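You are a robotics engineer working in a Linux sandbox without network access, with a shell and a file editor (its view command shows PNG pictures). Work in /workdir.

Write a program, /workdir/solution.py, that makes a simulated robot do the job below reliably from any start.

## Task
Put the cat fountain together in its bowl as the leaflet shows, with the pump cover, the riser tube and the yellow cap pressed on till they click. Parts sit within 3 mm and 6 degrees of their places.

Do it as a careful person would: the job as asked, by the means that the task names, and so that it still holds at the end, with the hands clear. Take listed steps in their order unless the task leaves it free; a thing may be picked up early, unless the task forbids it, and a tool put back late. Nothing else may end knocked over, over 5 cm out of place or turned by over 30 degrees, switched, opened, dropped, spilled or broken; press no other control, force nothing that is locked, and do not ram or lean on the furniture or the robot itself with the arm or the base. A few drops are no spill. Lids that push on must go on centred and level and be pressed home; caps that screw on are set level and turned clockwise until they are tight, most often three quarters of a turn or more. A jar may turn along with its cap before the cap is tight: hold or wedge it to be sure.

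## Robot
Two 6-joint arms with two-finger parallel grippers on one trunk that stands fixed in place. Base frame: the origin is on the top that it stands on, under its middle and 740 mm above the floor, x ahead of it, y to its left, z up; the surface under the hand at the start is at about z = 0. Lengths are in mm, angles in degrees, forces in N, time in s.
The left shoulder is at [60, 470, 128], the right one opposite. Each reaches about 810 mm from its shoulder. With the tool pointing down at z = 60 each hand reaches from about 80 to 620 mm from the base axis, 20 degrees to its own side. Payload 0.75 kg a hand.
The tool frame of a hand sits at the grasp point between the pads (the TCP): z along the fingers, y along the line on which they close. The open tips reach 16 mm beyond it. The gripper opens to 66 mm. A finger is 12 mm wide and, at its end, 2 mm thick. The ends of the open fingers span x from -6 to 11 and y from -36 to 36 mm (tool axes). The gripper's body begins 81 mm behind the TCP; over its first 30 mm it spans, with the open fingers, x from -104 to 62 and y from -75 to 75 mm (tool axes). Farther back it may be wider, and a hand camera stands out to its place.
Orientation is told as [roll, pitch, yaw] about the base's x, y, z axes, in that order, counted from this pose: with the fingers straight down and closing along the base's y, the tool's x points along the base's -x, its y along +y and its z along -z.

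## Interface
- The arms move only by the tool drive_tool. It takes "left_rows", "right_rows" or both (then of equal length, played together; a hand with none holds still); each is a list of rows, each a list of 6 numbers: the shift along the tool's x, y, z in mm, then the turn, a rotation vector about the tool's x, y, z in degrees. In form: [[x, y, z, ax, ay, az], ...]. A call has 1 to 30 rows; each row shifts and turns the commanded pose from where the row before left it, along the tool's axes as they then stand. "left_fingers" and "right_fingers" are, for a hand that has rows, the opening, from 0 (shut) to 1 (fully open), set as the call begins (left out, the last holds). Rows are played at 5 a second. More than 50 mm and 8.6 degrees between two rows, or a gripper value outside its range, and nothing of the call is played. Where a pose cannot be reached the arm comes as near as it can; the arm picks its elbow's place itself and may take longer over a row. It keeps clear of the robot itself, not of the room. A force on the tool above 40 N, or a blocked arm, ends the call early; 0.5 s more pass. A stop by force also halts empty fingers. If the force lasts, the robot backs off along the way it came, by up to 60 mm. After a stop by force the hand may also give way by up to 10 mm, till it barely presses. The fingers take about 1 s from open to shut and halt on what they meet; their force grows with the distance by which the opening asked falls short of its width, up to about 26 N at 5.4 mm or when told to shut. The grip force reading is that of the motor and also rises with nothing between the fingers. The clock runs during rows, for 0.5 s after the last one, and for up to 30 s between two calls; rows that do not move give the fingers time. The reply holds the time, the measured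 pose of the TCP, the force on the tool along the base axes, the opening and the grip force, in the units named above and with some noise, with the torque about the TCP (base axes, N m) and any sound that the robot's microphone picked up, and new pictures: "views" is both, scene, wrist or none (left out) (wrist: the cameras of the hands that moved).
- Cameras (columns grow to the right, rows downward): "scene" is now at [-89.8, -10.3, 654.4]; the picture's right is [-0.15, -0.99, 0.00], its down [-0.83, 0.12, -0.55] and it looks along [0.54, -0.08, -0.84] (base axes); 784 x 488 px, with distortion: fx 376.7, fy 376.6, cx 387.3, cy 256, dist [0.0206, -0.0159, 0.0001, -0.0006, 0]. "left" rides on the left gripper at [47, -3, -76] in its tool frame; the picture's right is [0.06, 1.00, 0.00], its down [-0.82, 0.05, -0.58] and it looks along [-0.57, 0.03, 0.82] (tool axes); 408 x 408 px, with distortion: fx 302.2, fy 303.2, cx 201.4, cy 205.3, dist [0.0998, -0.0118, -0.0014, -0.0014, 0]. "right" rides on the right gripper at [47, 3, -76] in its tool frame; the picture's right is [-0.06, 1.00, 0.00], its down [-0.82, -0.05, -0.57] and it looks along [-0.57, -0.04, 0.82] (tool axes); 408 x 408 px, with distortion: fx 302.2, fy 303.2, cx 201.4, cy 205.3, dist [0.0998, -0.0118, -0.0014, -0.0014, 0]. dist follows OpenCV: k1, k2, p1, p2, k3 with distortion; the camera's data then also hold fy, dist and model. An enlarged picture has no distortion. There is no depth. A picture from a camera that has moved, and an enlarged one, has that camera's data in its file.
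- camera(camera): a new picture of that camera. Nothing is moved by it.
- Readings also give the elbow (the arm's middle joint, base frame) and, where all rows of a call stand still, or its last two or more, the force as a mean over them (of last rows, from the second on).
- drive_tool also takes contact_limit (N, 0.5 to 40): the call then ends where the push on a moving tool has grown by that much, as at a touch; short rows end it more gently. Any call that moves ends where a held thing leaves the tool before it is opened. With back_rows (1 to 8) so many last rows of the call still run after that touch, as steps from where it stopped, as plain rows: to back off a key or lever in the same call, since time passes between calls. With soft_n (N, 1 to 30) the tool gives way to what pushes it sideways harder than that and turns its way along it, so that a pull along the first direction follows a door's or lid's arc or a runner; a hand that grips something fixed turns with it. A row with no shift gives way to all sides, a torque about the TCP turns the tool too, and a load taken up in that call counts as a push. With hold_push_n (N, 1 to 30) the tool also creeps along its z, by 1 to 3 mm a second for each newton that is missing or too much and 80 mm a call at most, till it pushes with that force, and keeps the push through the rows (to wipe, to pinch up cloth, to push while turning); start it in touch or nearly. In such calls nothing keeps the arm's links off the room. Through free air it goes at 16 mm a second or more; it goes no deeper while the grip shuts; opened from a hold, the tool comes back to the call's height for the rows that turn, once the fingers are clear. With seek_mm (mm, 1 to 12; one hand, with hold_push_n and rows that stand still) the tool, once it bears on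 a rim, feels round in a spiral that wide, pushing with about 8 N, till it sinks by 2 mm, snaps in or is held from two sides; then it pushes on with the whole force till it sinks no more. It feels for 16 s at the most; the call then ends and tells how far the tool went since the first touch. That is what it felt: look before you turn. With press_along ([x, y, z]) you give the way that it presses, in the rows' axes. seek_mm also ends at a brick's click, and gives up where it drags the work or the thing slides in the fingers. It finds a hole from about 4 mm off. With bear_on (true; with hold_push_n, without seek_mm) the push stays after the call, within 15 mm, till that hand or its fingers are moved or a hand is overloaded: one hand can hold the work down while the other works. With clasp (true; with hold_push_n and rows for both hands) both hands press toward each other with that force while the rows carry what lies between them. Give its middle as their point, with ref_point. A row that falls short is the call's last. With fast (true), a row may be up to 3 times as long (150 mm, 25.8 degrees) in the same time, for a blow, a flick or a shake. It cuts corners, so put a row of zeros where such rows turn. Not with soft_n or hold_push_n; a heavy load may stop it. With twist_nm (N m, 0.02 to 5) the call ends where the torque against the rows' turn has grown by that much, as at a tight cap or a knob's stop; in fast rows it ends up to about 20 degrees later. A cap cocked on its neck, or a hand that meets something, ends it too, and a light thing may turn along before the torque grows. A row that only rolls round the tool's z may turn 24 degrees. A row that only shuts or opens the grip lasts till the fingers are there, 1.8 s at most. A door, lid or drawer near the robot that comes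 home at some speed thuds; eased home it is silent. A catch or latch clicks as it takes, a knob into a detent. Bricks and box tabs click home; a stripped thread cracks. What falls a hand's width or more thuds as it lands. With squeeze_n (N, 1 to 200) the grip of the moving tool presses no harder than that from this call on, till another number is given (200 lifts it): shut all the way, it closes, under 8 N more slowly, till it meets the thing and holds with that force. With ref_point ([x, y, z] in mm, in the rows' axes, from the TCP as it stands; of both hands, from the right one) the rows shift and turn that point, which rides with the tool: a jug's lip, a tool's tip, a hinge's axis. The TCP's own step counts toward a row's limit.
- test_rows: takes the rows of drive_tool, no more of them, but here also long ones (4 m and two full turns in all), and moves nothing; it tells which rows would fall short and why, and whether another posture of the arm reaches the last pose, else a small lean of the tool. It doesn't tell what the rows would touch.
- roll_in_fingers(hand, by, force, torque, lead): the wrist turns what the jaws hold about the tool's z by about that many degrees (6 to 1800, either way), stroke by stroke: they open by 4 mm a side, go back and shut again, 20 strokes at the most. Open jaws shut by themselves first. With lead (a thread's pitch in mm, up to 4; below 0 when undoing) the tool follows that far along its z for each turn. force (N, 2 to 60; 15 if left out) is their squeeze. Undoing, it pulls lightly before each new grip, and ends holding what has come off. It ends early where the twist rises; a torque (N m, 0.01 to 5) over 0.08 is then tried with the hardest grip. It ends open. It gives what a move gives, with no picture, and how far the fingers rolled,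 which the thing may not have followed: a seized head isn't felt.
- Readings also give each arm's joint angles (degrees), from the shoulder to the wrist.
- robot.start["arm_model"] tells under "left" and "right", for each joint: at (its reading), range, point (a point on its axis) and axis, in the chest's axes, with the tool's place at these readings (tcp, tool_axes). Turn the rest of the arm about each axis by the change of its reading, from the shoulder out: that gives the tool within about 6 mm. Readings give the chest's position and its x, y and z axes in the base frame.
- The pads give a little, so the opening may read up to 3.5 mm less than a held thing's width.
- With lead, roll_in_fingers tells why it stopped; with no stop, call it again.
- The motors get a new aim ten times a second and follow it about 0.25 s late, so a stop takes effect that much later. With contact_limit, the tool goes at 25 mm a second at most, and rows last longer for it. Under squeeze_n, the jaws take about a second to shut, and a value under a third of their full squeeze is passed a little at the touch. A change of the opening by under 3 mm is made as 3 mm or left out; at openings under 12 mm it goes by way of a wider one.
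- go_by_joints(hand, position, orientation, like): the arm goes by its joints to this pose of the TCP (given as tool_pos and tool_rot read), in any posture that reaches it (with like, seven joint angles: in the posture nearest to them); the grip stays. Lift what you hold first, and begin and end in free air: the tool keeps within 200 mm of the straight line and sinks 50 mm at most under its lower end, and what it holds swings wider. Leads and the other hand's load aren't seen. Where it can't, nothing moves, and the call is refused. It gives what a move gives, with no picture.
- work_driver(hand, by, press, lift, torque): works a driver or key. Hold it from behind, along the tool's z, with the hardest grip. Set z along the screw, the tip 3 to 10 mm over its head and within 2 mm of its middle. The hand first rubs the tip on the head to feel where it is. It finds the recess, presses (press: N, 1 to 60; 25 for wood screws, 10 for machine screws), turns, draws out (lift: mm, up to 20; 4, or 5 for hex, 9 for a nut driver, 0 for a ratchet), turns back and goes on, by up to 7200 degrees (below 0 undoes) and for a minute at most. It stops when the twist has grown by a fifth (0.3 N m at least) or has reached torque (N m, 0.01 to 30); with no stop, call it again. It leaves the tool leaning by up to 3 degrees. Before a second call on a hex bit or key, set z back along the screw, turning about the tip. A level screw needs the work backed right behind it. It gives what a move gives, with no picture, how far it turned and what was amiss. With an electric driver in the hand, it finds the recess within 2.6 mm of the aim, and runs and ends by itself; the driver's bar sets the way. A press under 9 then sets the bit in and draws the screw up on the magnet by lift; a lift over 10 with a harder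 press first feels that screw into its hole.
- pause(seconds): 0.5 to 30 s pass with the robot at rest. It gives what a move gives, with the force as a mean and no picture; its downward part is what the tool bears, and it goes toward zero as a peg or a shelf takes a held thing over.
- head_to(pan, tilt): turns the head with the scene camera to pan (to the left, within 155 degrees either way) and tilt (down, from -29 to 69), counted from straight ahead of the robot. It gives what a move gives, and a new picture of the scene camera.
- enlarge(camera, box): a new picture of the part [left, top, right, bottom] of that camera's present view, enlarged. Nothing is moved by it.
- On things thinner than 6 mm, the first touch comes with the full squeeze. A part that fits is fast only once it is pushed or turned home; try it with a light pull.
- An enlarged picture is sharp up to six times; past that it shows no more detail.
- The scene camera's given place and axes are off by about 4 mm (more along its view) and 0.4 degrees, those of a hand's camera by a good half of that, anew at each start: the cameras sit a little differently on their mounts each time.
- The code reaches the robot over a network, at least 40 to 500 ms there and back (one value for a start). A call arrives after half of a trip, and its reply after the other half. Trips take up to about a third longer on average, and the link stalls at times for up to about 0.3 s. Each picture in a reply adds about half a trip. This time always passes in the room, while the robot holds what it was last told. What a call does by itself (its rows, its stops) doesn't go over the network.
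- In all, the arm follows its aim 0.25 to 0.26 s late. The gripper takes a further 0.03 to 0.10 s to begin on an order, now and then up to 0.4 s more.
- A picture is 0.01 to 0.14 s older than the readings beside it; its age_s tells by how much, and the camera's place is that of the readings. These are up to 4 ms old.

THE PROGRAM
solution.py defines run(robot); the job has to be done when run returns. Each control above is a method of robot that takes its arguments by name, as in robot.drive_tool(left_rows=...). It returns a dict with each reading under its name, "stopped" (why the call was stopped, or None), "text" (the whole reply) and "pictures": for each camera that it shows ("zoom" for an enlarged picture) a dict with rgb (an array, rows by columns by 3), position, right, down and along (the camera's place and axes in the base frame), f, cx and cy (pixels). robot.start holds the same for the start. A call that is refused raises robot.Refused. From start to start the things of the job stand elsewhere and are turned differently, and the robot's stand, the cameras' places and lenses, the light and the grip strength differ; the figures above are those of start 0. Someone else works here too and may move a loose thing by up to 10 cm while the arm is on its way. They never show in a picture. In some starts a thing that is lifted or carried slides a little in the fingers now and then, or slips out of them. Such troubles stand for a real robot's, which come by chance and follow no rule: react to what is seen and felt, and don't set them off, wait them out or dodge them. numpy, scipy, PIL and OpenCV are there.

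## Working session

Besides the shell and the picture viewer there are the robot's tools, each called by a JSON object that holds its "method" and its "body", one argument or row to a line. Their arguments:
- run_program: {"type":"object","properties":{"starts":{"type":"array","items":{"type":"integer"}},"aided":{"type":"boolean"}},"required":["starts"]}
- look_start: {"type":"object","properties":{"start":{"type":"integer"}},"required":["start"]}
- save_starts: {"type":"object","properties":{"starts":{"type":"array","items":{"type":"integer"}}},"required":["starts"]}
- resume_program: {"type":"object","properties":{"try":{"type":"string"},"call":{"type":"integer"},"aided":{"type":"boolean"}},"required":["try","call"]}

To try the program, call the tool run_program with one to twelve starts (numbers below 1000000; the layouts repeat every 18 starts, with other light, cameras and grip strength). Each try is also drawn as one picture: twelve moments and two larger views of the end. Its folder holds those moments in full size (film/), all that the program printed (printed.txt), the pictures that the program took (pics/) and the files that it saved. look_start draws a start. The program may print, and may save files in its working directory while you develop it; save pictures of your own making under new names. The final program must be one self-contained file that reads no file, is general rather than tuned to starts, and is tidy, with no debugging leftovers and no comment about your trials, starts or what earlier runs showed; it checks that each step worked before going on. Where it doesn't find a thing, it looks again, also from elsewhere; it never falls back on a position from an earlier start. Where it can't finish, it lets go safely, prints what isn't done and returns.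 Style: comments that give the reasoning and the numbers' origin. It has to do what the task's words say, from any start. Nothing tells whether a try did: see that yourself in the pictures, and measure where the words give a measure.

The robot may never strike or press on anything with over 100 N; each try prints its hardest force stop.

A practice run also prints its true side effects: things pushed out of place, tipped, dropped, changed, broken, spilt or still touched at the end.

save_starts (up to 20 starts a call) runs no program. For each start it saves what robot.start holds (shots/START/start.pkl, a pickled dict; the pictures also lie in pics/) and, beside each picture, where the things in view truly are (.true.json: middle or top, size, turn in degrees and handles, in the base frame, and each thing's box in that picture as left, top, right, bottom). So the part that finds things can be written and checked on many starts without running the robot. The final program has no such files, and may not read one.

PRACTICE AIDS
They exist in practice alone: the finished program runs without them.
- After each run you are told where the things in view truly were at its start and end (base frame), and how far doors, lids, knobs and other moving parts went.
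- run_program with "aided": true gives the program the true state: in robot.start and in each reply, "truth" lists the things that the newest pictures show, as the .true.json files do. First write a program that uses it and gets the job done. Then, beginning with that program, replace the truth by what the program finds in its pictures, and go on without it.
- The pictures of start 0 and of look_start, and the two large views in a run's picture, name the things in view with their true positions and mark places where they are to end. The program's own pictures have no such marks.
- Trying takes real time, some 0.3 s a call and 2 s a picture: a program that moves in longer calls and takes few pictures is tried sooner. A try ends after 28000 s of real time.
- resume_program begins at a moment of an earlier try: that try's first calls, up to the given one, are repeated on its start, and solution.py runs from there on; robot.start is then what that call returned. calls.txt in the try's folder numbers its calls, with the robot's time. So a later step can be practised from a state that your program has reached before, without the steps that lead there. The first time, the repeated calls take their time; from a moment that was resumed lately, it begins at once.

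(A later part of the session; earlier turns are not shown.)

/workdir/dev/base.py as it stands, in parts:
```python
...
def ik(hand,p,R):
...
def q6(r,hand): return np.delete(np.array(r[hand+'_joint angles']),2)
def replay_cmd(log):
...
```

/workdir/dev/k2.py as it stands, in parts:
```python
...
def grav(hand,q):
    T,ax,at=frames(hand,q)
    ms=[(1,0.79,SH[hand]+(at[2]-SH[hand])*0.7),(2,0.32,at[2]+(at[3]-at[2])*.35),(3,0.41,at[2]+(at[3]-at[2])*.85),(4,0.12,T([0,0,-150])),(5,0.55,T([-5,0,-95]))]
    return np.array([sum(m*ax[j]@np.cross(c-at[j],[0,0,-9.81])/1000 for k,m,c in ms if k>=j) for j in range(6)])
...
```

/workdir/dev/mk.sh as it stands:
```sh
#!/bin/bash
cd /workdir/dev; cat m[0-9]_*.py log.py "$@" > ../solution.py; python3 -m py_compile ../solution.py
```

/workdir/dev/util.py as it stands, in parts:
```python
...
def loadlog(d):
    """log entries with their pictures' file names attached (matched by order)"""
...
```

```bash
cd /workdir; cat dev/m2_fit.py dev/m3_parts.py dev/m5_cal.py dev/log.py dev/lib.py dev/util.py dev/e5.py
```

```text
# ----------------------------------------------------------------------------
# Fitting a part's edges to a picture
# ----------------------------------------------------------------------------

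def camera_pose(picture):
    u, _, vt = np.linalg.svd(np.column_stack([picture["right"], picture["down"], picture["along"]]))
    return Pose(picture["position"], u @ vt)


class View:
    """A picture as seen by a pinhole camera. pose has the axes right, down, along."""

    def __init__(self, picture):
        rgb = np.ascontiguousarray(picture["rgb"])
        self.f = float(picture["f"])
        self.centre = np.array([picture["cx"], picture["cy"]], float)
        self.size = np.array(rgb.shape[1::-1])
        self.hidden = np.zeros(rgb.shape[:2], np.uint8)     # pixels that tell nothing
        if picture.get("dist") is not None:
            lens = np.array([[self.f, 0, self.centre[0]], [0, picture["fy"], self.centre[1]], [0, 0, 1]])
            plain = lens.copy()
            plain[1, 1] = self.f
            u, v = cv2.initUndistortRectifyMap(lens, np.array(picture["dist"], float), None, plain,
                                               tuple(map(int, self.size)), cv2.CV_32FC1)
            rgb = cv2.remap(rgb, u, v, cv2.INTER_CUBIC, borderMode=cv2.BORDER_REPLICATE)
            self.hidden[~self.inside(np.dstack([u, v]), 1)] = 1
        self.pose = camera_pose(picture)
        self.rgb = rgb
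        self.image = cv2.GaussianBlur(rgb.astype(np.float32), (0, 0), 0.7)
        self._edge_maps = {}

    def local(self, points):
        return (np.asarray(points) - self.pose.p) @ self.pose.R

    def project(self, points):
        d = self.local(points)
        return self.centre + self.f * d[..., :2] / np.maximum(d[..., 2:], 1.0)

    def scale(self, point):
        """Pixels a millimetre at this point."""
        return self.f / max(self.local(point)[2], 1.0)

    def ray(self, uv):
        uv = np.asarray(uv, float)
        return np.concatenate([(uv - self.centre) / self.f, np.ones(uv.shape[:-1] + (1,))], -1) @ self.pose.R.T

    def on_level(self, uv, z):
        d = self.ray(uv)
        return self.pose.p + d * ((z - self.pose.p[2]) / d[..., 2:])

    def inside(self, uv, margin=3):
        return ((uv > margin) & (uv < self.size - 1 - margin)).all(-1)

    def open_at(self, uv):
        ij = np.clip(np.round(uv).astype(int), 0, self.size - 1)
        return self.inside(uv) & (self.hidden[ij[..., 1], ij[..., 0]] == 0)

    def sample(self, uv, image=None):
        image = self.image if image is None else image
        grid = np.asarray(uv, np.float32).reshape(len(uv), -1, 2)
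        out = cv2.remap(image, grid, None, cv2.INTER_LINEAR, borderMode=cv2.BORDER_REPLICATE)
        return out.reshape(uv.shape[:-1] + image.shape[2:])

    def hide(self, points, margin):
        """Marks the outline of these points, grown by margin pixels, as hidden."""
        hull = cv2.convexHull(np.clip(self.project(points), -9000, 9000).round().astype(np.int32))
        cv2.fillConvexPoly(self.hidden, hull, 1)
        cv2.polylines(self.hidden, [hull], True, 1, max(1, int(2 * margin)))

    def edge_maps(self, shrink):
        """For 8 directions, how much each pixel of the shrunk picture looks like an edge across it."""
        if shrink not in self._edge_maps:
            image = cv2.GaussianBlur(self.image, (0, 0), 0.3 + 0.3 * shrink)
            gain = 12.0 / np.sqrt(cv2.blur(image.mean(2), (5, 5)) + 25.0)
            gx, gy = (cv2.Sobel(image, cv2.CV_32F, *d) * (gain[..., None] / 8) for d in ((1, 0), (0, 1)))
            xx, xy, yy = (gx * gx).sum(2), (gx * gy).sum(2), (gy * gy).sum(2)
            maps = []
            for a in np.arange(8) * np.pi / 8:
                across = np.maximum(np.cos(a) ** 2 * xx + np.sin(2 * a) * xy + np.sin(a) ** 2 * yy, 0)
                along = np.maximum(xx + yy - across, 0)
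                strength = np.maximum(np.sqrt(across) - 1.5 * np.sqrt(along), 0)
                strength = strength / (strength + 5.0)
                # Less its surroundings, so that soft shadows count for little.
                strength -= 0.7 * cv2.GaussianBlur(strength, (0, 0), 2.0 + shrink)
                strength[self.hidden > 0] = 0.03
                strength = cv2.dilate(strength, np.ones((shrink + 1, shrink + 1), np.uint8))
                maps.append(strength[::shrink, ::shrink])
            self._edge_maps[shrink] = np.array(maps)
        return self._edge_maps[shrink]

    def edges_near(self, uv, normal, reach):
        """Along each normal, the offset and strength of the likeliest edge within reach pixels."""
        offsets = np.arange(-reach - 1.5, reach + 1.51, 0.5)
        tangent = normal[:, ::-1] * [1, -1]
        grid = (uv[:, None, None] + offsets[None, :, None, None] * normal[:, None, None]
                + np.arange(-2.0, 2.1)[None, None, :, None] * tangent[:, None, None])
        profile = self.sample(grid).mean(2)
        gain = 12.0 / np.sqrt(profile.mean((1, 2)) + 25.0)
        slope = np.linalg.norm(profile[:, 4:] - profile[:, :-4], axis=2) * gain[:, None]
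        offsets = offsets[2:-2]
        mid = slope[:, 1:-1]
        peak = (mid >= slope[:, :-2]) & (mid > slope[:, 2:])
        merit = peak * np.sqrt(mid) * np.exp(-(offsets[1:-1] / reach) ** 2)
        k, i = merit.argmax(1) + 1, np.arange(len(uv))
        a, b, c = slope[i, k - 1], slope[i, k], slope[i, k + 1]
        found = merit.max(1) > 0
        return (offsets[k] + np.clip(0.25 * (a - c) / np.minimum(a - 2 * b + c, -1e-6), -0.3, 0.3)) * found, b * found


class Shape:
    """A part, with its origin under its middle.

    profile: its outline (radius, height), which is turned about z; circles: the corners that show as
    edges; sides: pairs of corners between which its outline shows; lines: other edges, each as two
    ends and the normals of the faces that meet there; blocks: boxes (low, high) that also hide things.
    """
    CELLS = 4       # cells a millimetre in the map of the profile
    STEPS = np.r_[np.arange(0.5, 12, 0.5), np.arange(12, 200, 1.5)]

    def __init__(self, profile, circles=(), sides=(), lines=(), blocks=()):
        self.circles, self.sides, self.blocks = circles, sides, blocks
        self.lines = [np.array(line, float) for line in lines]
        corners = np.array(profile, float)
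        ends = np.concatenate([line[:2] for line in self.lines] + [np.insert(corners, 1, 0, axis=1)])
        self.radius, self.height = np.hypot(ends[:, 0], ends[:, 1]).max(), ends[:, 2].max()
        solid = np.zeros((int(self.height + 4) * self.CELLS, int(self.radius + 3) * self.CELLS), np.uint8)
        cv2.fillPoly(solid, [np.round((corners + [0, 1]) * self.CELLS * 16).astype(np.int32)], 1, shift=4)
        self.solid = cv2.erode(solid, np.ones((3, 3), np.uint8))

    def hides(self, points, eye):
        """Which points (in the part's frame) the part hides from eye."""
        way = unit(eye - points)
        path = points[:, None] + way[:, None] * self.STEPS[None, :, None]
        r = (np.hypot(path[..., 0], path[..., 1]) * self.CELLS + 0.5).astype(int)
        z = ((path[..., 2] + 1) * self.CELLS + 0.5).astype(int)
        hit = self.solid[np.clip(z, 0, len(self.solid) - 1), np.minimum(r, self.solid.shape[1] - 1)].any(1)
        for low, high in self.blocks:
            hit |= ((path > np.add(low, 0.3)) & (path < np.subtract(high, 0.3))).all(2).any(1)
        return hit

    def edge_points(self, eye, spacing):
        """Points on the edges that face eye, about spacing mm apart, with the edges' directions."""
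        points, ways = [np.zeros((0, 3))], [np.zeros((0, 3))]

        def add_line(a, b):
            n = int(np.clip(norm(b - a) / spacing, 2, 60))
            points.append(a + (b - a) * ((np.arange(n) + 0.5) / n)[:, None])
            ways.append(np.tile(unit(b - a), (n, 1)))

        for r, z in self.circles:
            a = np.linspace(0, 2 * np.pi, int(np.clip(2 * np.pi * r / spacing, 16, 150)), endpoint=False)
            points.append(np.column_stack([r * np.cos(a), r * np.sin(a), np.full(len(a), z)]))
            ways.append(np.column_stack([-np.sin(a), np.cos(a), 0 * a]))
        for (r0, z0), (r1, z1) in self.sides:
            # The outline runs where the line of sight grazes the cone.
            c = (r0 + (r1 - r0) * (eye[2] - z0) / (z1 - z0)) / max(np.hypot(eye[0], eye[1]), 1e-6)
            if abs(c) < 0.95:
                for a in np.arctan2(eye[1], eye[0]) + np.arccos(c) * np.array([-1, 1]):
                    add_line(np.array([r0 * np.cos(a), r0 * np.sin(a), z0]), np.array([r1 * np.cos(a), r1 * np.sin(a), z1]))
        for line in self.lines:
            if (line[2:] @ unit(eye - line[0]) > 0.05).any():
                add_line(line[0], line[1])
        points, ways = np.concatenate(points), np.concatenate(ways)
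        seen = ~self.hides(points, eye)
        return points[seen], ways[seen]


def visible_edges(view, shape, pose, others=(), pixels=5.0):
    """The edge points of the part at pose that view can see past the other (shape, pose) pairs."""
    points, ways = shape.edge_points(pose.inv()(view.pose.p), pixels / view.scale(pose.p))
    seen = view.open_at(view.project(pose(points)))
    points, ways = points[seen], ways[seen]
    for other, place in others:
        into = place.inv()
        seen = ~other.hides(into(pose(points)), into(view.pose.p))
        points, ways = points[seen], ways[seen]
    return points, ways


def drawn(view, pose, points, ways):
    """Where the edge points lie in the picture, and the edges' normals there."""
    uv = view.project(pose(points))
    return uv, unit(view.project(pose(points + 0.1 * ways)) - uv)[:, ::-1] * [1, -1]


class Fit:
    """A fitted pose. share: the part of its edge points that lie on an edge of the picture."""

    def __init__(self, pose, share=0.0, count=0, spread=None):
        self.pose, self.share, self.count = pose, share, count
        self.spread = np.eye(6) * 1e4 if spread is None else spread      # covariance of the pose


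def refine(view, shape, pose, prior, spread, others=(), reaches=(5, 4, 3, 2, 2, 1.5)):
    """Pulls the part's edges onto the picture's, held by the prior pose with its covariance."""
    stiffness = np.linalg.inv(spread)
    for k, reach in enumerate(reaches):
        if k % 3 == 0:
            points, ways = visible_edges(view, shape, pose, others)
            if len(points) < 12:
                return Fit(pose)
        uv, normal = drawn(view, pose, points, ways)
        offset, strength = view.edges_near(uv, normal, reach)
        found = uv + normal * offset[:, None]
        trust = np.clip((strength - 3.0) / 12.0, 0, 1)
        for _ in range(3):
            at = pose(points)
            d, uv = view.local(at), view.project(at)
            miss = ((found - uv) * normal).sum(1)
            pull = np.column_stack([normal * view.f, -(normal * (uv - view.centre)).sum(1)]) / d[:, 2:] @ view.pose.R.T
            slopes = np.hstack([pull, np.radians(np.cross(at - pose.p, pull))])
            # Neighbouring points err alike, so each counts as if good to 0.7 px only.
            weight = trust / (1 + (miss / max(0.4, reach / 4)) ** 2) / 0.7 ** 2
            info = slopes.T @ (slopes * weight[:, None]) + stiffness
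            pose = pose.nudged(np.linalg.solve(info, slopes.T @ (weight * miss) + stiffness @ prior.minus(pose)))
    on_edge = np.clip((strength - 3.0) / 5.0, 0, 1) * np.exp(-(miss / 0.8) ** 2)
    return Fit(pose, float(on_edge.mean()), len(points), np.linalg.inv(info))


def best_shifts(view, shape, pose, span, others=(), keep=2):
    """Slides the part's edges over the picture by up to span mm: the best (merit, shift in pixels)."""
    points, ways = visible_edges(view, shape, pose, others, pixels=7.0)
    if len(points) < 10:
        return []
    span = span * view.scale(pose.p)
    shrink = 2 if span < 60 else 3
    maps, n = view.edge_maps(shrink), int(span / shrink) + 1
    maps = np.pad(maps, ((0, 0), (n, n + 1), (n, n + 1)), constant_values=0.03)
    uv, normal = drawn(view, pose, points, ways)
    ways = np.round(np.arctan2(normal[:, 1], normal[:, 0]) * 8 / np.pi).astype(int) % 8
    total = np.zeros((2 * n + 1, 2 * n + 1), np.float32)
    for (u, v), way in zip(np.round(uv / shrink).astype(int), ways):
        total += maps[way, v:v + 2 * n + 1, u:u + 2 * n + 1]
    peaks = np.argwhere(total == cv2.dilate(total, np.ones((5, 5), np.uint8)))
    peaks = peaks[np.argsort(-total[tuple(peaks.T)])[:keep]]
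    return [(total[v, u] / len(uv), (np.array([u, v]) - n) * shrink) for v, u in peaks]


def locate(view, shape, guesses, span, spread, others=(), level=True, tries=4):
    """The best fit within span mm of any of the guessed poses.

    With level the part keeps the guess's height while it is slid, else its distance from the camera.
    """
    starts = []
    for guess in guesses:
        middle = guess([0, 0, shape.height / 2])
        for merit, shift in best_shifts(view, shape, guess, span, others):
            uv = view.project(middle) + shift
            to = view.on_level(uv, middle[2]) if level else view.pose.p + view.ray(uv) * view.local(middle)[2]
            starts.append((merit, guess.shifted(to - middle)))
    starts.sort(key=lambda start: -start[0])
    fits = [refine(view, shape, start, start, spread, others) for _, start in starts[:tries]]
    return max(fits, key=lambda fit: fit.share * min(fit.count, 60), default=Fit(guesses[0]))


def spread_of(across, up, tilt, yaw):
    """A pose's covariance from its standard deviations."""
    return np.diag(np.array([across, across, up, tilt, tilt, yaw], float) ** 2)


BOWL=Shape([(0,0),(74,0),(78,3),(86,72),(80,72),(79,50),(73,50),(72,14),(66,8),(31,8),(31,15),(26,15),(24,12),(24,8),(0,8)],circles=[(86,72),(80,72),(72,14),(66,8),(31,15),(26,15)])
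# ----------------------------------------------------------------------------
# Calibration
# ----------------------------------------------------------------------------

def adjust(arms, sightings, rough):
    """Fits joint offsets and camera mounts so that all sightings show one level bowl on the table.

    A sighting is (arm, joint readings, the bowl in the camera's frame). Returns the bowl's place
    and each sighting's miss in mm.
    """
    middle = np.array([0, 0, BOWL.height / 2])
    mounts = {arm: arm.told_mount for arm in arms}

    def misses(x):
        out = []
        for arm, q, seen in sightings:
            own = x[3 + 12 * arms.index(arm):][:12]
            bowl = arm.chain(q + own[:6])[0] @ mounts[arm].nudged(own[6:]) @ seen
            # A sighting is good to about 0.2 mm and 0.1 degrees.
            out.append(np.r_[(bowl(middle) - middle - x[:3]) / 0.2, np.degrees(bowl.R[:2, 2]) / 0.1])
        return np.array(out)

    # What the robot's description allows: some degrees at the joints, some mm at the cameras.
    start = np.r_[rough, np.zeros(12 * len(arms))]
    allowed = np.r_[6, 6, 0.3, np.tile([2, 1, 1, 3, 3, 3, 3, 2, 4, 0.3, 0.3, 0.3], len(arms))]
    x = least_squares(lambda x: np.r_[misses(x).ravel(), (x - start) / allowed], start, loss="soft_l1", x_scale=allowed).x
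    for k, arm in enumerate(arms):
        arm.offsets, arm.mount_error = x[3 + 12 * k:9 + 12 * k], x[9 + 12 * k:15 + 12 * k]
    return x[:3], 0.2 * np.linalg.norm(misses(x)[:, :3], axis=1)


def sight_bowl(arm, view, place, sure):
    """The bowl near place, in a picture of a hand whose pose is as yet unsure by some degrees."""
    along = unit(place - view.pose.p)
    tilts, depths = ((0,), (-4, 0, 4)) if sure else ((-5, -2.5, 0, 2.5, 5), (-12, -6, 0, 6, 12))
    middle = UP * BOWL.height / 2
    guesses = [Pose(place + middle + along * d, turn([a, b, 0])) @ Pose(-middle) for a in tilts for b in tilts for d in depths]
    return locate(view, BOWL, guesses, 15 if sure else 35, spread_of(10, 10, 3, 0.1), level=False, tries=6)


# Lean, sideways lean, roll and distance from the bowl for the calibration's pictures: the leans
# tell the camera's height on the hand, the rolls its place across, the distances the elbow's offset.
CALIBRATION_VIEWS = [(5, 0, 0, 230), (20, 10, 25, 190), (0, 10, 70, 210), (-8, 0, 30, 170),
                     (22, -8, 0, 260), (0, -10, -70, 210), (18, -10, -35, 180), (-8, 0, 0, 180)]


def calibration_pose(arm, place, lean, sideways, roll, distance):
    for more in range(0, 40, 3):
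        axes = turn(unit((place - arm.shoulder) * [1, 1, 0]) * sideways) @ arm.facing(place, lean + more, roll)
        camera = Pose(R=axes) @ arm.mount
        pose = Pose(place + UP * 40 - camera.p - camera.R[:, 2] * distance, axes)
        pose.p[2] = max(pose.p[2], 135.0)
        if arm.ease(pose) > 3:
            return pose
    return None


def calibrate(rig, place):
    sightings = []
    for arm in rig.arms:
        for spec in CALIBRATION_VIEWS:
            pose = calibration_pose(arm, place, *spec)
            if pose is None:
                continue
            view = arm.view(arm.move(pose, views="wrist")["pictures"][arm.hand])
            fit = sight_bowl(arm, view, place, arm.calibrated)
            print(arm.hand, spec, round(fit.share, 2), fit.count, np.round(fit.pose.p - place, 1), round(fit.pose.tilt, 1))
            if fit.share > 0.55:
                sightings.append((arm, view.joints, view.pose.inv() @ fit.pose))
                place, misses = adjust(rig.arms, sightings, place)
                arm.calibrated = sum(s[0] is arm for s in sightings) >= 4
        arm.move(Pose(arm.shoulder + [240, 0, 110], TOOL_DOWN), speed=200)
    print(place, misses.round(2), [(a.offsets.round(2), a.mount_error.round(2)) for a in rig.arms])
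    return place


import pickle
np.set_printoptions(suppress=True,precision=2,linewidth=200)
class Log:
    def __init__(s,robot):
        s.robot=robot; s.start=robot.start; s.Refused=robot.Refused; s.log=[('start',{},s.strip(robot.start))]; s.n=0
    def strip(s,r):
        r=dict(r); r['pictures']={k:{a:b for a,b in p.items() if a!='rgb'} for k,p in r.get('pictures',{}).items()}; return r
    def __getattr__(s,name):
        def f(**kw):
            s.n+=1
            try: r=getattr(s.robot,name)(**kw)
            except s.Refused as e:
                s.log.append((name,kw,{'refused':str(e)})); raise
            s.log.append((name,kw,s.strip(r))); return r
        return f
    def save(s): pickle.dump(s.log,open('log.pkl','wb'))
import glob
for _f in sorted(glob.glob('/workdir/dev/m[0-9]_*.py')): exec(compile(open(_f).read(),_f,'exec'))
from util import *
def overlay(view,items,size=408,crop=True,gamma=False):
    """items: (shape,pose[,others])"""
    P=[view.project(it[1](visible_edges(view,it[0],it[1],it[2] if len(it)>2 else (),6*1.0)[0])) for it in items]
    al=np.concatenate(P)
    lo,hi=(np.maximum(al.min(0)-20,0),np.minimum(al.max(0)+20,view.size)) if crop and len(al) else (np.zeros(2),view.size)
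    k=size/(hi-lo).max(); im=view.rgb.copy()
    if gamma: im=(255*(im/255.)**.6).astype(np.uint8)
    im[view.hidden>0]=im[view.hidden>0]*0.7+[0,0,60]
    im=cv2.warpAffine(im,np.array([[k,0,-k*lo[0]],[0,k,-k*lo[1]]]),(size,size),flags=cv2.INTER_CUBIC)
    for uv,c in zip(P,[(255,0,0),(0,255,0),(255,0,255),(0,0,255)]*5):
        for u in (uv-lo)*k: cv2.circle(im,tuple(np.round(u*16).astype(int)),16,c,-1,cv2.LINE_AA,4)
    return im
def grid(ims,out='/workdir/pics/a.png',cols=4,labels=None):
    h=max(i.shape[0] for i in ims); w=max(i.shape[1] for i in ims); W=np.zeros((h*((len(ims)+cols-1)//cols),w*min(cols,len(ims)),3),np.uint8)
    for n,i in enumerate(ims):
        i=np.ascontiguousarray(i)
        if labels: cv2.putText(i,str(labels[n]),(3,14),0,0.45,(255,255,255),3); cv2.putText(i,str(labels[n]),(3,14),0,0.45,(200,0,0),1)
        W[(n//cols)*h:(n//cols)*h+i.shape[0],(n%cols)*w:(n%cols)*w+i.shape[1]]=i
    Image.fromarray(W).save(out)
import glob,json,os,pickle,numpy as np
from PIL import Image
np.set_printoptions(suppress=True,precision=2,linewidth=200)
def loadpic(f):
    p=json.load(open(f[:-4]+'.json')); p['rgb']=np.array(Image.open(f).convert('RGB')); return p
def rundir(n): return glob.glob(f'/workdir/runs/{n:03d}_*')[0]
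def pic(n,k,cam='*'): return loadpic(glob.glob(rundir(n)+f'/pics/{k:03d}_{cam}.png')[0])
def truth(s): 
    return json.load(open(f'/workdir/shots/{s%18}/pics/000_scene.true.json'))['things']
def loadlog(d):
    """log entries with their pictures' file names attached (matched by order)"""
    if not d.startswith('/'): d='/workdir/runs/'+d
    log=pickle.load(open(d+'/log.pkl','rb'))
    files={}
    for f in sorted(glob.glob(d+'/pics/*.png'),key=lambda f:int(os.path.basename(f).split('_')[0])): files.setdefault(os.path.basename(f)[:-4].split('_')[1],[]).append(f)
    for n,kw,r in log:
        for c,P in r.get('pictures',{}).items():
            P['file']=files[c].pop(0) if files.get(c) else None
    return log
def run(robot):
    robot=Log(robot)
    try:
        rig=Rig(robot); T={t['name']:np.array(t['centre'])*[1,1,0] for t in robot.start['truth']}
        for a in rig.arms: a.move(Pose(a.shoulder+[240,0,110],TOOL_DOWN),speed=200)
        b=calibrate(rig,T['fountain bowl']+[3,-3,0]); print('true',T['fountain bowl'])
        a=rig.arms[0]; rng=np.random.default_rng(0)
        for k in range(8):
            p=b+[*rng.normal(0,15,2),110]; g=Pose(p,a.facing(p,5))
            a.move(g.shifted([*rng.normal(0,20,2),40])); a.move(g,speed=60); e0=a.pose.minus(g); n=robot.n
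            m=a.trim(np.zeros(3),p); print('move',e0,'trim',m,robot.n-n,end=' | ')
            n=robot.n; m=a.trim(np.zeros(3),p-UP*6,rounds=1); print('down6',m,end=' | ')
            m=a.trim(np.zeros(3),p-UP*6); print(m,robot.n-n)
        q=a.q.copy(); a.jump(a.pose); print('jump',a.q-q)
    finally: robot.save()
```

```bash
cd /workdir/dev; cat base.py; cat k5.py; cat ../runs/008_start0/printed.txt | tail -30
```

```text
import numpy as np, pickle, cv2, time
from scipy.spatial.transform import Rotation as Rot
R0=np.diag([-1.,1.,-1.])
def rpy2R(a): return Rot.from_euler('xyz',a,degrees=True).as_matrix()@R0
def R2rpy(R): return Rot.from_matrix(R@R0.T).as_euler('xyz',degrees=True)
def rv(v): return Rot.from_rotvec(np.radians(v)).as_matrix()
def logr(R): return np.degrees(Rot.from_matrix(R).as_rotvec())
SH={'left':np.array([60,470,128.]),'right':np.array([60,-470,128.])}
def orient(hand,p,lean=0,turn=0):
    az=np.degrees(np.arctan2(*(np.array(p)-SH[hand])[1::-1]))
    return rv([0,0,az])@rv([0,-lean,0])@rv([0,0,turn])@R0
class Log:
    def __init__(s,robot):
        s.robot=robot; s.start=robot.start; s.Refused=robot.Refused; s.log=[('start',{},s.strip(robot.start))]; s.n=0
    def strip(s,r):
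        r=dict(r); r['pictures']={k:{a:b for a,b in p.items() if a!='rgb'} for k,p in r.get('pictures',{}).items()}; return r
    def __getattr__(s,name):
        def f(**kw):
            s.n+=1
            try: r=getattr(s.robot,name)(**kw)
            except s.Refused as e:
                s.log.append((name,kw,{'refused':str(e)})); raise
            s.log.append((name,kw,s.strip(r))); return r
        return f
    def save(s): pickle.dump(s.log,open('log.pkl','wb'))
class A:
    def __init__(s,robot,hand):
        s.r=robot; s.h=hand; s.last=robot.start
        s.p,s.R=s.read()
    def read(s): return np.array(s.last[s.h+'_tool_pos']),rpy2R(s.last[s.h+'_tool_rot'])
    def jump(s,p,R):
        s.last=s.r.go_by_joints(hand=s.h,position=list(map(float,p)),orientation=R2rpy(R).tolist()); s.p=np.array(p,float); s.R=R; return s.last
    def rows(s,p,R,step=30,astep=6):
        p=np.array(p,float); w=logr(s.R.T@R)
        n=int(max(1,np.ceil(np.linalg.norm(p-s.p)/step),np.ceil(np.linalg.norm(w)/astep)))
        out=[]
        for i in range(n):
            Ri=s.R@rv(w*i/n); out.append(list(Ri.T@(p-s.p)/n)+list(w/n))
        s.p=p; s.R=R
        return out
    def drive(s,rows,fingers=None,**kw):
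        kw[s.h+'_rows']=[[float(x) for x in r] for r in rows]
        if fingers is not None: kw[s.h+'_fingers']=fingers
        s.last=s.r.drive_tool(**kw); return s.last
    def go(s,p,R=None,step=30,wait=0,**kw):
        rows=s.rows(p,s.R if R is None else R,step)+[[0]*6]*wait
        while len(rows)>30: s.drive(rows[:30]); rows=rows[30:]
        return s.drive(rows,**kw)
    def show(s,tag=''):
        p,R=s.read()
        print(tag,'t',s.last['clock'],'err',np.round(p-s.p,1),np.round(logr(R@s.R.T),1),'q',s.last[s.h+'_joint angles'],'F',s.last[s.h+'_wrist_force'],s.last['stopped'])
OFF,UPP,FORE,HAND=59.55,300.,300.,199.8
def Rz(a): return rv([0,0,a])
def Ry(a): return rv([0,a,0])
def fk(hand,q):
    s=1 if hand=='right' else -1
    R=Rz(s*q[0])@Ry(q[1]); p=SH[hand]+R@[OFF,0,UPP]
    R=R@Ry(q[2]); p=p+R@[0,0,FORE]
    R=R@Rz(s*q[3])@Ry(q[4])@Rz(s*q[5])
    return p+R@[0,0,HAND],R
def ik(hand,p,R):
    s=1 if hand=='right' else -1
    w=np.array(p)-HAND*R[:,2]-SH[hand]
    a=np.degrees(np.arctan2(w[1],w[0])); r=np.hypot(w[0],w[1]); d=np.linalg.norm(w)
    U=np.hypot(OFF,UPP); b=np.degrees(np.arctan2(OFF,UPP))
    c=(d*d-U*U-FORE*FORE)/(2*U*FORE)
    if abs(c)>1: return None
    e=np.arccos(c)
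    q2=np.degrees(np.arctan2(r,w[2])-np.arctan2(FORE*np.sin(e),U+FORE*np.cos(e)))-b
    q3=np.degrees(e)+b
    M=(Rz(a)@Ry(q2+q3)).T@R
    z1,y,z2=Rot.from_matrix(M).as_euler('ZYZ',degrees=True)
    return np.array([s*a,q2,q3,s*z1,y,s*z2])
def q6(r,hand): return np.delete(np.array(r[hand+'_joint angles']),2)
def replay_cmd(log):
    cmd={h:(np.array(log[0][2][h+'_tool_pos']),rpy2R(log[0][2][h+'_tool_rot'])) for h in SH}; out=[]
    for name,kw,r in log:
        if 'refused' not in r:
            if name=='go_by_joints': cmd[kw['hand']]=(np.array(kw['position']),rpy2R(kw['orientation']))
            if name=='drive_tool':
                for h in SH:
                    p,R=cmd[h]
                    for row in kw.get(h+'_rows',[]): p=p+R@row[:3]; R=R@rv(row[3:])
                    cmd[h]=(p,R)
        out.append(dict(cmd))
    return out
from k2 import *
from base import replay_cmd
for s in (2,9):
    log=loadlog(f'007_start{s}'); C=replay_cmd(log); E=[]
    for h in ('right','left'):
        blk=[]
        for (n,kw,r),c in list(zip(log,C))[1:]:
            if n=='drive_tool' and h+'_rows' in kw:
                qm=ik(h,np.array(r[h+'_tool_pos']),rpy2R(r[h+'_tool_rot'])); qc=ik(h,*c[h]); blk.append(np.r_[(qm+q6(r,h))/2-qc,grav(h,qm)]); E.append(qm-q6(r,h))
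        B=np.array(blk).reshape(6,13,12)
        for b in B:
            if s==2 and h=='right' and b is not None: print('   j1',b[:,0],'\n   j2',b[:,1],'\n   j3',b[:,2])
            P=b[[1,2,3,10],:6].mean(0); M=b[[6,7,8,11],:6].mean(0)
            print(s,h,'tau',b[0,7:9],'mid',(P+M)/2,'half',abs(M-P)/2)
    print('ik-q',np.mean(E,0),np.std(E,0))
right (5, 0, 0, 230) 0.82 337 [ 3.3 10.5  2.2] 3.2
right (20, 10, 25, 190) 0.75 376 [0.8 0.5 0.6] 0.2
right (0, 10, 70, 210) 0.86 334 [0.7 1.  0.6] 0.3
right (-8, 0, 30, 170) 0.82 426 [-0.3 -0.1 -0.3] 0.2
right (22, -8, 0, 260) 0.72 324 [ 1.   0.3 -0.1] 0.2
right (0, -10, -70, 210) 0.77 382 [ 0.   0.  -0.5] 0.3
right (18, -10, -35, 180) 0.74 435 [-0.2 -0.1 -0.2] 0.2
right (-8, 0, 0, 180) 0.83 472 [-0.1  0.2 -0.2] 0.2
left (5, 0, 0, 230) 0.76 321 [15.3  2.6 -1.8] 2.0
left (20, 10, 25, 190) 0.71 391 [-3.5 -2.4  0.4] 1.1
left (0, 10, 70, 210) 0.7 330 [-0.7 -0.1 -0.2] 0.3
left (-8, 0, 30, 170) 0.76 410 [-0.1 -0.4  0.1] 0.1
left (22, -8, 0, 260) 0.72 327 [ 0.  -0.8 -0.6] 0.0
left (0, -10, -70, 210) 0.79 358 [-0.5  0.6 -0.4] 0.1
left (18, -10, -35, 180) 0.77 434 [-0.1  0.1  0. ] 0.1
left (-8, 0, 0, 180) 0.76 432 [-0.2 -0.3  0.2] 0.1
[367.02 -76.16  -0.18] [0.22 0.43 0.35 0.08 0.57 0.32 0.16 0.27 0.24 0.45 0.31 0.09 0.56 0.12 0.07 0.3 ] [(array([-1.67, -0.08, -0.12,  2.24,  2.4 , -0.7 ]), array([-0.25, -0.84, -0.11, -0.47, -0.26,  0.01])), (array([-0.72, -0.21, -0.03,  2.4 ,  0.19, -3.04]), array([-0.55, -0.88, -0.37, -0.01,  0.16,  0.04]))]
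true [368. -74.   0.]
move [ 1.07  0.15  8.44  0.5  -0.49 -0.05] trim [-2.1  -1.99 -5.59] 5 | down6 [-0.51 -0.26 -8.28] | [-1.87 -1.68 -3.92] 6
move [-0.23  0.3   9.14  0.64 -0.46 -0.06] trim [-1.19 -0.89 -2.82] 5 | down6 [-0.32  0.46 -7.44] | [-1.22 -2.68 -3.88] 6
move [ 1.13  0.86  9.79  0.56 -0.57 -0.05] trim [ 0.39 -0.27 -3.07] 5 | down6 [ -0.39  -0.45 -10.48] | [-1.93 -0.14 -2.63] 6
move [ 0.88  1.95  9.89  0.74 -0.51  0.09] trim [-1.24 -2.3  -3.41] 5 | down6 [-0.26 -0.63 -7.93] | [-1.49 -0.85 -1.54] 6
move [ 1.45  1.43  9.38  0.72 -0.68 -0.22] trim [-0.34 -1.31 -3.36] 5 | down6 [-0.69 -0.31 -8.51] | [-1.25 -1.73 -2.22] 6
move [ 0.5   2.46  9.91  0.83 -0.7  -0.06] trim [-1.76 -1.25 -5.02] 5 | down6 [ -1.23  -1.28 -10.73] | [-2.58 -2.07 -3.37] 6
move [ 1.49  1.88 10.32  0.86 -0.67 -0.09] trim [-1.1  -3.05 -4.82] 5 | down6 [ -0.98  -0.15 -11.39] | [-1.88 -2.68 -2.12] 6
move [-0.8   2.21  7.54  0.64 -0.46  0.08] trim [-0.58 -1.71 -3.1 ] 5 | down6 [-0.51  0.09 -8.26] | [-1.27 -1.44 -3.17] 6
jump [ 0.05 -0.01 -0.02 -0.21 -0.16  0.11]
```

```bash
cd /workdir/dev; cat k2.py | head -40; cat > k6.py <<'E'
from k2 import *
from base import replay_cmd
import sys
log=loadlog(sys.argv[1]); C=replay_cmd(log)
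a,b=int(sys.argv[2]),int(sys.argv[3])
for k,((n,kw,r),c) in enumerate(zip(log,C)):
    if not a<=k<b: continue
    for h in ('right','left'):
        if n=='drive_tool' and h+'_rows' in kw or n=='go_by_joints' and kw['hand']==h:
            qm=q6(r,h); qc=ik(h,*c[h])
            print(k,n[:5],h[0],len(kw.get(h+'_rows',[])),'t',r['clock'],'qc',qc,'dq',qm-qc,'tau',grav(h,qm)[1:3],'F',r[h+'_wrist_force'])
E
python3 k6.py 008_start0 0 60 | cut -c1-220
```

```text
from lib import *
from base import fk,ik,q6,SH,rpy2R
D=pickle.load(open('k1.pkl','rb'))
def frames(hand,q):
    s=1 if hand=='right' else -1
    R1=yawed(s*q[0]); R2=R1@pitched(q[1]); e=SH[hand]+R2@[59.55,0,300]; R3=R2@pitched(q[2]); w=e+R3@[0,0,300]
    R4=R3@yawed(s*q[3]); R5=R4@pitched(q[4]); R6=R5@yawed(s*q[5]); p=w+R6@[0,0,199.8]
    ax=np.array([s*R1[:,2],R1[:,1],R1[:,1],s*R3[:,2],R4[:,1],s*R5[:,2]]); at=np.array([SH[hand],SH[hand],e,w,w,w])
    return Pose(p,R6),ax,at
def grav(hand,q):
    T,ax,at=frames(hand,q)
    ms=[(1,0.79,SH[hand]+(at[2]-SH[hand])*0.7),(2,0.32,at[2]+(at[3]-at[2])*.35),(3,0.41,at[2]+(at[3]-at[2])*.85),(4,0.12,T([0,0,-150])),(5,0.55,T([-5,0,-95]))]
    return np.array([sum(m*ax[j]@np.cross(c-at[j],[0,0,-9.81])/1000 for k,m,c in ms if k>=j) for j in range(6)])
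if __name__=='__main__':
  for key,dd in D.items():
    h=key[1]
    tool=[Pose(d[0][h+'_tool_pos'],rpy2R(d[0][h+'_tool_rot'])) for d in dd]; cam=[Pose(d[1],d[2]) for d in dd]
    M=[t.inv()@c for t,c in zip(tool,cam)]; M=Pose(np.mean([m.p for m in M],0),Rotation.from_matrix([m.R for m in M]).mean().as_matrix())
    Q=[]
    for c,d in zip(cam,dd): t=c@M.inv(); q=ik(h,t.p,t.R); Q.append(q)
    G=np.array([grav(h,q) for q in Q])
    seen=[c.inv()@Pose(d[3],d[4]) for c,d in zip(cam,dd)]
    for mode in ('off','flex','play','both'):
        def res(x):
            out=[]
            for q,g,s,d in zip(Q,G,seen,dd):
                T=frames(h,q+x[:6]+x[15:21]*g+x[21:27]*np.tanh(g/0.02))[0]@M.nudged(x[6:12])@s
                out.append(np.r_[(T([0,0,40])-d[6]-[0,0,40]-x[12:15])/0.3,T.R[:2,2]*57.3/0.1])
            return np.r_[np.concatenate(out),x[:6]/3,x[6:9]/2,x[9:12]/.3,x[12:15]/.4,x[15:21]/(1 if mode in('flex','both') else 1e-4),x[21:27]/(1 if mode in('play','both') else 1e-4)]
        r=least_squares(res,np.zeros(27),loss='soft_l1'); e=r.fun[:5*len(dd)].reshape(-1,5)*[.3,.3,.3,.1,.1]
        print(key,mode,'rms',e.std(0),'off',r.x[:6],'cam',r.x[6:12],'flex',r.x[15:21] if mode in('flex','both') else '','play',r.x[21:] if mode in('play','both') else '')
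1 drive r 15 t 3.6 qc [  0.   -22.88 110.11   0.    91.88  -0.  ] dq [-0.6   0.28  0.19  0.9   0.12 -0.5 ] tau [2.2  3.35] F [0.9, 0.1, 0.5]
2 drive l 17 t 7.8 qc [  0.   -22.88 110.11  -0.    91.88   0.  ] dq [-1.4  -0.32  0.89  1.3  -0.28 -1.4 ] tau [2.14 3.36] F [-1.0, -0.3, -0.6]
3 drive r 18 t 12.1 qc [52.46  6.68 96.02 -0.07 70.91  0.83] dq [ 0.14  0.22  0.08 -0.23  0.39  0.17] tau [5.15 3.33] F [-1.2, -1.7, -0.6]
4 drive r 14 t 16.4 qc [ 43.09   2.23 106.97  13.73  50.46 -42.63] dq [ 0.01  0.17 -0.07 -0.03  0.24 -0.07] tau [4.76 3.38] F [0.0, -0.7, 0.3]
5 drive r 15 t 20.9 qc [ 39.51  25.79  69.98   7.42  83.11 -85.37] dq [-0.11  0.61 -0.18 -0.12  0.49 -0.23] tau [6.89 3.31] F [-0.2, -0.5, -0.5]
6 drive r 16 t 25.7 qc [ 50.96  26.98  67.64  -2.66  89.5  -32.6 ] dq [ 0.04  0.72 -0.44 -0.14  0.6  -0.1 ] tau [6.97 3.28] F [1.0, 0.5, 0.0]
7 drive r 15 t 30.4 qc [ 62.56 -11.   122.8  -16.78  44.97  15.73] dq [ 0.04  0.1  -0.   -0.12  0.23 -0.03] tau [3.39 3.36] F [1.3, 0.3, 0.3]
8 drive r 20 t 35.6 qc [ 67.97  27.11  67.46 -11.96  84.05  85.69] dq [ 0.03  0.69 -0.36 -0.24  0.65  0.01] tau [7.01 3.32] F [-0.6, -1.0, -1.8]
9 drive r 13 t 39.4 qc [ 65.38   6.33 101.09 -17.88  53.93  52.7 ] dq [ 0.22  0.37 -0.19 -0.32  0.37 -0.  ] tau [5.19 3.39] F [0.3, 0.7, 0.1]
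10 drive r 16 t 43.9 qc [54.07 24.53 71.65 -2.21 87.95  0.92] dq [ 0.03  0.57 -0.35 -0.09  0.45 -0.02] tau [6.75 3.28] F [0.5, -0.3, -0.2]
11 drive r 16 t 48.5 qc [  1.02 -22.81 110.25  -2.24  89.47   0.69] dq [-0.62  0.21  0.35  0.94  0.13 -0.49] tau [2.22 3.38] F [-0.2, 0.2, -1.6]
12 drive l 24 t 54.0 qc [61.39 30.76 58.67 -0.05 83.77  0.53] dq [ 0.01  0.04  0.53 -0.15 -0.17  0.07] tau [7.35 3.42] F [-0.3, -0.4, -0.8]
13 drive l 12 t 58.3 qc [ 69.05  25.53  72.6  -15.79  62.02  35.91] dq [ 0.25  0.07  0.5  -0.41 -0.32 -0.01] tau [7.04 3.52] F [0.7, -1.0, 0.8]
14 drive l 15 t 63.2 qc [ 73.56  44.7   37.31 -14.45  86.18  83.8 ] dq [ 0.24  0.8  -0.41 -0.35  0.22 -0.1 ] tau [8.32 3.42] F [1.6, -4.8, 1.7]
15 drive l 15 t 68.0 qc [64.07 43.61 38.27 -2.67 89.19 35.45] dq [ 0.03  0.69 -0.57 -0.33  0.41  0.15] tau [8.24 3.41] F [1.8, -3.1, 1.6]
16 drive l 13 t 72.7 qc [56.55 11.2  95.22  9.47 51.14 -5.95] dq [-0.05 -0.    0.48  0.03  0.06  0.05] tau [5.68 3.44] F [0.2, 0.8, -0.9]
17 drive l 20 t 78.4 qc [ 49.12  42.97  40.26   9.84  85.12 -78.17] dq [-0.02 -0.07 -0.16 -0.14  0.48  0.07] tau [8.18 3.43] F [-4.7, 5.0, -2.0]
18 drive l 12 t 82.5 qc [ 53.07  29.71  65.04  10.62  67.26 -41.96] dq [ 0.13  0.29  0.26 -0.32  0.14  0.16] tau [7.38 3.52] F [-0.2, 0.8, -0.7]
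19 drive l 14 t 87.1 qc [61.59 43.52 38.07 -2.42 92.53  3.27] dq [ 0.11  0.28 -0.17 -0.18  0.37 -0.07] tau [8.18 3.38] F [1.2, 0.1, 0.2]
20 drive l 20 t 92.7 qc [  0.72 -22.68 110.14  -2.4   91.7    3.04] dq [-1.52 -0.22  1.06  1.4  -0.5  -1.34] tau [2.17 3.36] F [0.1, -0.8, -0.2]
21 drive r 21 t 97.6 qc [52.4  26.46 65.34 -2.15 79.27 -0.34] dq [ 0.1   0.64 -0.34 -0.25  0.43  0.14] tau [7.07 3.44] F [1.3, 2.1, 0.2]
22 drive r 9 t 100.1 qc [53.42 25.53 74.62 -2.24 70.95  0.7 ] dq [-0.02  0.57 -0.02 -0.06  0.45 -0.1 ] tau [6.93 3.38] F [-0.7, -1.3, -0.6]
23 drive r 3 t 101.4 qc [53.36 25.82 74.1  -2.09 71.61  0.7 ] dq [-0.06  0.58 -0.1   0.09  0.79 -0.1 ] tau [6.96 3.38] F [-1.3, -2.3, -1.3]
24 drive r 3 t 102.7 qc [53.34 26.29 73.6  -2.09 72.06  0.65] dq [-0.04  0.51 -0.1   0.09  0.54 -0.05] tau [6.99 3.38] F [-2.6, -3.0, -0.1]
25 drive r 3 t 104.0 qc [53.36 26.81 73.02 -2.17 72.63  0.67] dq [-0.06  0.59 -0.22 -0.03  0.77 -0.07] tau [7.03 3.37] F [-1.1, -0.6, -0.7]
26 drive r 3 t 105.3 qc [53.33 27.39 72.3  -2.01 73.33  0.66] dq [-0.03  0.71 -0.2   0.01  0.67 -0.06] tau [7.08 3.36] F [-1.6, -0.7, 0.1]
27 drive r 3 t 106.6 qc [53.33 27.76 71.68 -1.97 74.    0.71] dq [-0.03  0.54 -0.28 -0.13  0.7  -0.11] tau [7.1  3.37] F [-2.0, -2.5, -0.8]
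28 drive r 3 t 107.9 qc [53.31 28.33 70.94 -1.97 75.45  0.66] dq [-0.01  0.57  0.06 -0.03  0.55 -0.06] tau [7.13 3.35] F [-1.3, -2.4, -1.1]
29 drive r 3 t 109.2 qc [53.33 28.62 70.45 -2.   76.02  0.63] dq [-0.03  0.38 -0.05 -0.1   0.68 -0.03] tau [7.14 3.35] F [-2.0, -2.8, -1.8]
30 drive r 3 t 110.5 qc [53.33 29.12 69.9  -1.9  76.52  0.63] dq [-0.03  0.48 -0.3   0.1   0.68 -0.03] tau [7.18 3.35] F [-0.3, -1.1, -0.3]
31 drive r 3 t 111.8 qc [53.33 29.75 69.12 -2.   77.26  0.65] dq [-0.03  0.65 -0.02 -0.1   0.44 -0.05] tau [7.23 3.34] F [-0.3, -1.3, -0.3]
32 drive r 3 t 113.1 qc [53.32 30.21 68.58 -1.9  77.83  0.58] dq [-0.02  0.49 -0.08  0.1   0.57  0.02] tau [7.25 3.34] F [-1.4, -1.3, -1.1]
33 drive r 3 t 114.4 qc [53.31 30.66 68.11 -1.94 78.34  0.58] dq [-0.01  0.64 -0.31 -0.06  0.76 -0.08] tau [7.29 3.33] F [-1.2, -0.2, 0.0]
34 drive r 6 t 116.3 qc [53.78 31.52 56.74 -2.14 82.73 -0.37] dq [ 0.12  0.78 -0.64 -0.26  0.37 -0.03] tau [7.48 3.44] F [2.9, 2.9, 1.1]
35 drive r 10 t 119.0 qc [54.84 25.49 74.68 -2.24 70.93  0.7 ] dq [0.06 0.31 0.22 0.04 0.37 0.1 ] tau [6.91 3.38] F [-1.3, -1.0, -0.1]
36 drive r 3 t 120.3 qc [54.88 25.64 74.42 -2.34 71.28  0.79] dq [ 0.02  0.36 -0.02 -0.16  0.72  0.01] tau [6.93 3.38] F [-1.6, -2.7, -0.7]
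37 drive r 3 t 121.5 qc [54.89 26.12 73.9  -2.23 71.92  0.87] dq [ 0.01  0.58 -0.1   0.13  0.28 -0.07] tau [6.98 3.38] F [-0.3, 0.5, -0.8]
38 drive r 3 t 122.8 qc [54.88 26.66 73.26 -2.34 72.53  0.82] dq [ 0.02  0.44 -0.06 -0.16  0.67 -0.12] tau [7.   3.37] F [-1.2, -2.8, -1.0]
39 drive r 3 t 124.1 qc [54.88 27.16 72.72 -2.24 73.02  0.81] dq [ 0.02  0.54  0.08 -0.06  0.58 -0.11] tau [7.04 3.36] F [-0.1, -2.4, -1.7]
40 drive r 3 t 125.4 qc [54.9  27.48 72.31 -2.3  73.43  0.86] dq [ 0.    0.42  0.29 -0.1   0.37 -0.16] tau [7.06 3.36] F [-0.6, 0.0, -0.3]
41 drive r 3 t 126.8 qc [54.86 27.66 72.11 -2.29 74.06  0.84] dq [-0.06  0.64  0.09 -0.11  0.74 -0.14] tau [7.08 3.35] F [-1.4, -2.0, -0.6]
42 drive r 3 t 128.2 qc [54.84 27.87 71.74 -2.24 74.51  0.78] dq [-0.04  0.43  0.16 -0.16  0.69 -0.08] tau [7.08 3.35] F [-1.5, -3.0, -1.6]
43 drive r 3 t 129.5 qc [54.83 28.32 71.29 -2.11 74.88  0.74] dq [-0.03  0.18 -0.39 -0.19  0.92 -0.04] tau [7.11 3.36] F [-1.8, -4.0, 0.0]
44 drive r 3 t 130.8 qc [54.81 28.97 70.47 -2.02 75.71  0.67] dq [-0.01  0.53 -0.07 -0.08  0.49  0.03] tau [7.17 3.35] F [-1.8, -0.3, 0.1]
45 drive r 3 t 132.1 qc [54.82 29.47 69.92 -2.09 76.3   0.71] dq [-0.02  0.53 -0.02 -0.21  0.6  -0.01] tau [7.2  3.34] F [-0.8, -3.0, -0.8]
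46 drive r 3 t 133.4 qc [54.83 29.88 69.41 -2.06 76.83  0.75] dq [-0.03  0.62 -0.31  0.06  0.67 -0.05] tau [7.24 3.34] F [-1.5, 0.1, -0.5]
47 drive r 6 t 135.3 qc [54.63 18.53 78.09 -2.35 74.57  2.02] dq [ 0.07  0.77 -0.49 -0.25  0.53  0.28] tau [6.39 3.42] F [1.6, 1.5, 0.3]
48 drive r 9 t 137.9 qc [53.33 21.42 81.35 -2.24 68.4   0.7 ] dq [-0.03  0.48 -0.25 -0.06  0.7   0.  ] tau [6.56 3.35] F [-0.5, -0.7, -0.4]
49 drive r 3 t 139.1 qc [53.33 21.86 80.59 -2.24 69.42  0.77] dq [-0.03  0.34  0.21  0.04  0.38 -0.07] tau [6.57 3.35] F [-0.2, -1.2, 0.1]
50 drive r 3 t 140.4 qc [53.3  22.2  80.33 -2.23 69.6   0.74] dq [-0.    0.6  -0.03 -0.17  0.7  -0.04] tau [6.62 3.34] F [-0.4, -0.1, -1.2]
51 drive r 3 t 141.7 qc [53.3  22.64 79.89 -2.07 69.99  0.72] dq [ 0.    0.56  0.11 -0.03  0.31 -0.02] tau [6.65 3.34] F [-0.8, 0.1, -1.9]
52 drive r 3 t 143.0 qc [53.31 23.07 79.44 -2.1  70.57  0.72] dq [-0.01  0.33  0.26 -0.2   0.23 -0.02] tau [6.66 3.33] F [0.5, 0.1, -1.1]
53 drive r 3 t 144.3 qc [53.3  23.36 79.27 -2.   70.93  0.78] dq [-0.    0.24  0.23  0.    0.57 -0.08] tau [6.67 3.33] F [-1.6, -1.2, -0.6]
54 drive r 3 t 145.6 qc [53.3  23.47 79.1  -2.16 71.28  0.74] dq [ 0.    0.23 -0.1  -0.04  0.72 -0.04] tau [6.69 3.33] F [-2.3, -3.6, 0.0]
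55 drive r 3 t 146.8 qc [53.32 23.83 78.5  -2.21 72.06  0.81] dq [-0.02  0.47  0.2  -0.09  0.24 -0.11] tau [6.73 3.32] F [-0.7, -0.3, -1.4]
56 drive r 3 t 148.1 qc [53.29 24.22 78.14 -2.14 72.37  0.69] dq [0.01 0.38 0.16 0.04 0.53 0.01] tau [6.75 3.32] F [-1.8, -1.7, -1.7]
57 drive r 3 t 149.4 qc [53.27 24.58 77.84 -2.09 72.57  0.69] dq [ 0.03  0.32  0.26 -0.01  0.23  0.01] tau [6.77 3.31] F [0.1, -1.0, -0.2]
58 drive r 3 t 150.7 qc [53.26 24.93 77.55 -2.08 72.98  0.68] dq [ 0.04  0.57 -0.05  0.18  0.62  0.02] tau [6.81 3.31] F [-0.2, -1.0, -1.3]
59 drive r 3 t 152.0 qc [53.29 25.32 77.05 -2.27 73.44  0.73] dq [ 0.01  0.38  0.25 -0.23  0.46 -0.03] tau [6.82 3.3 ] F [-0.6, -2.0, -0.7]
```

```bash
cd /workdir/dev; sed -i 's/for a in rig.arms: a.move(Pose(a.shoulder+\[240,0,110\],TOOL_DOWN),speed=200)/for a in rig.arms: a.jump(Pose(a.shoulder+[240,0,110],TOOL_DOWN))/' e5.py; ./mk.sh e5.py
```

```text
(no output)
```

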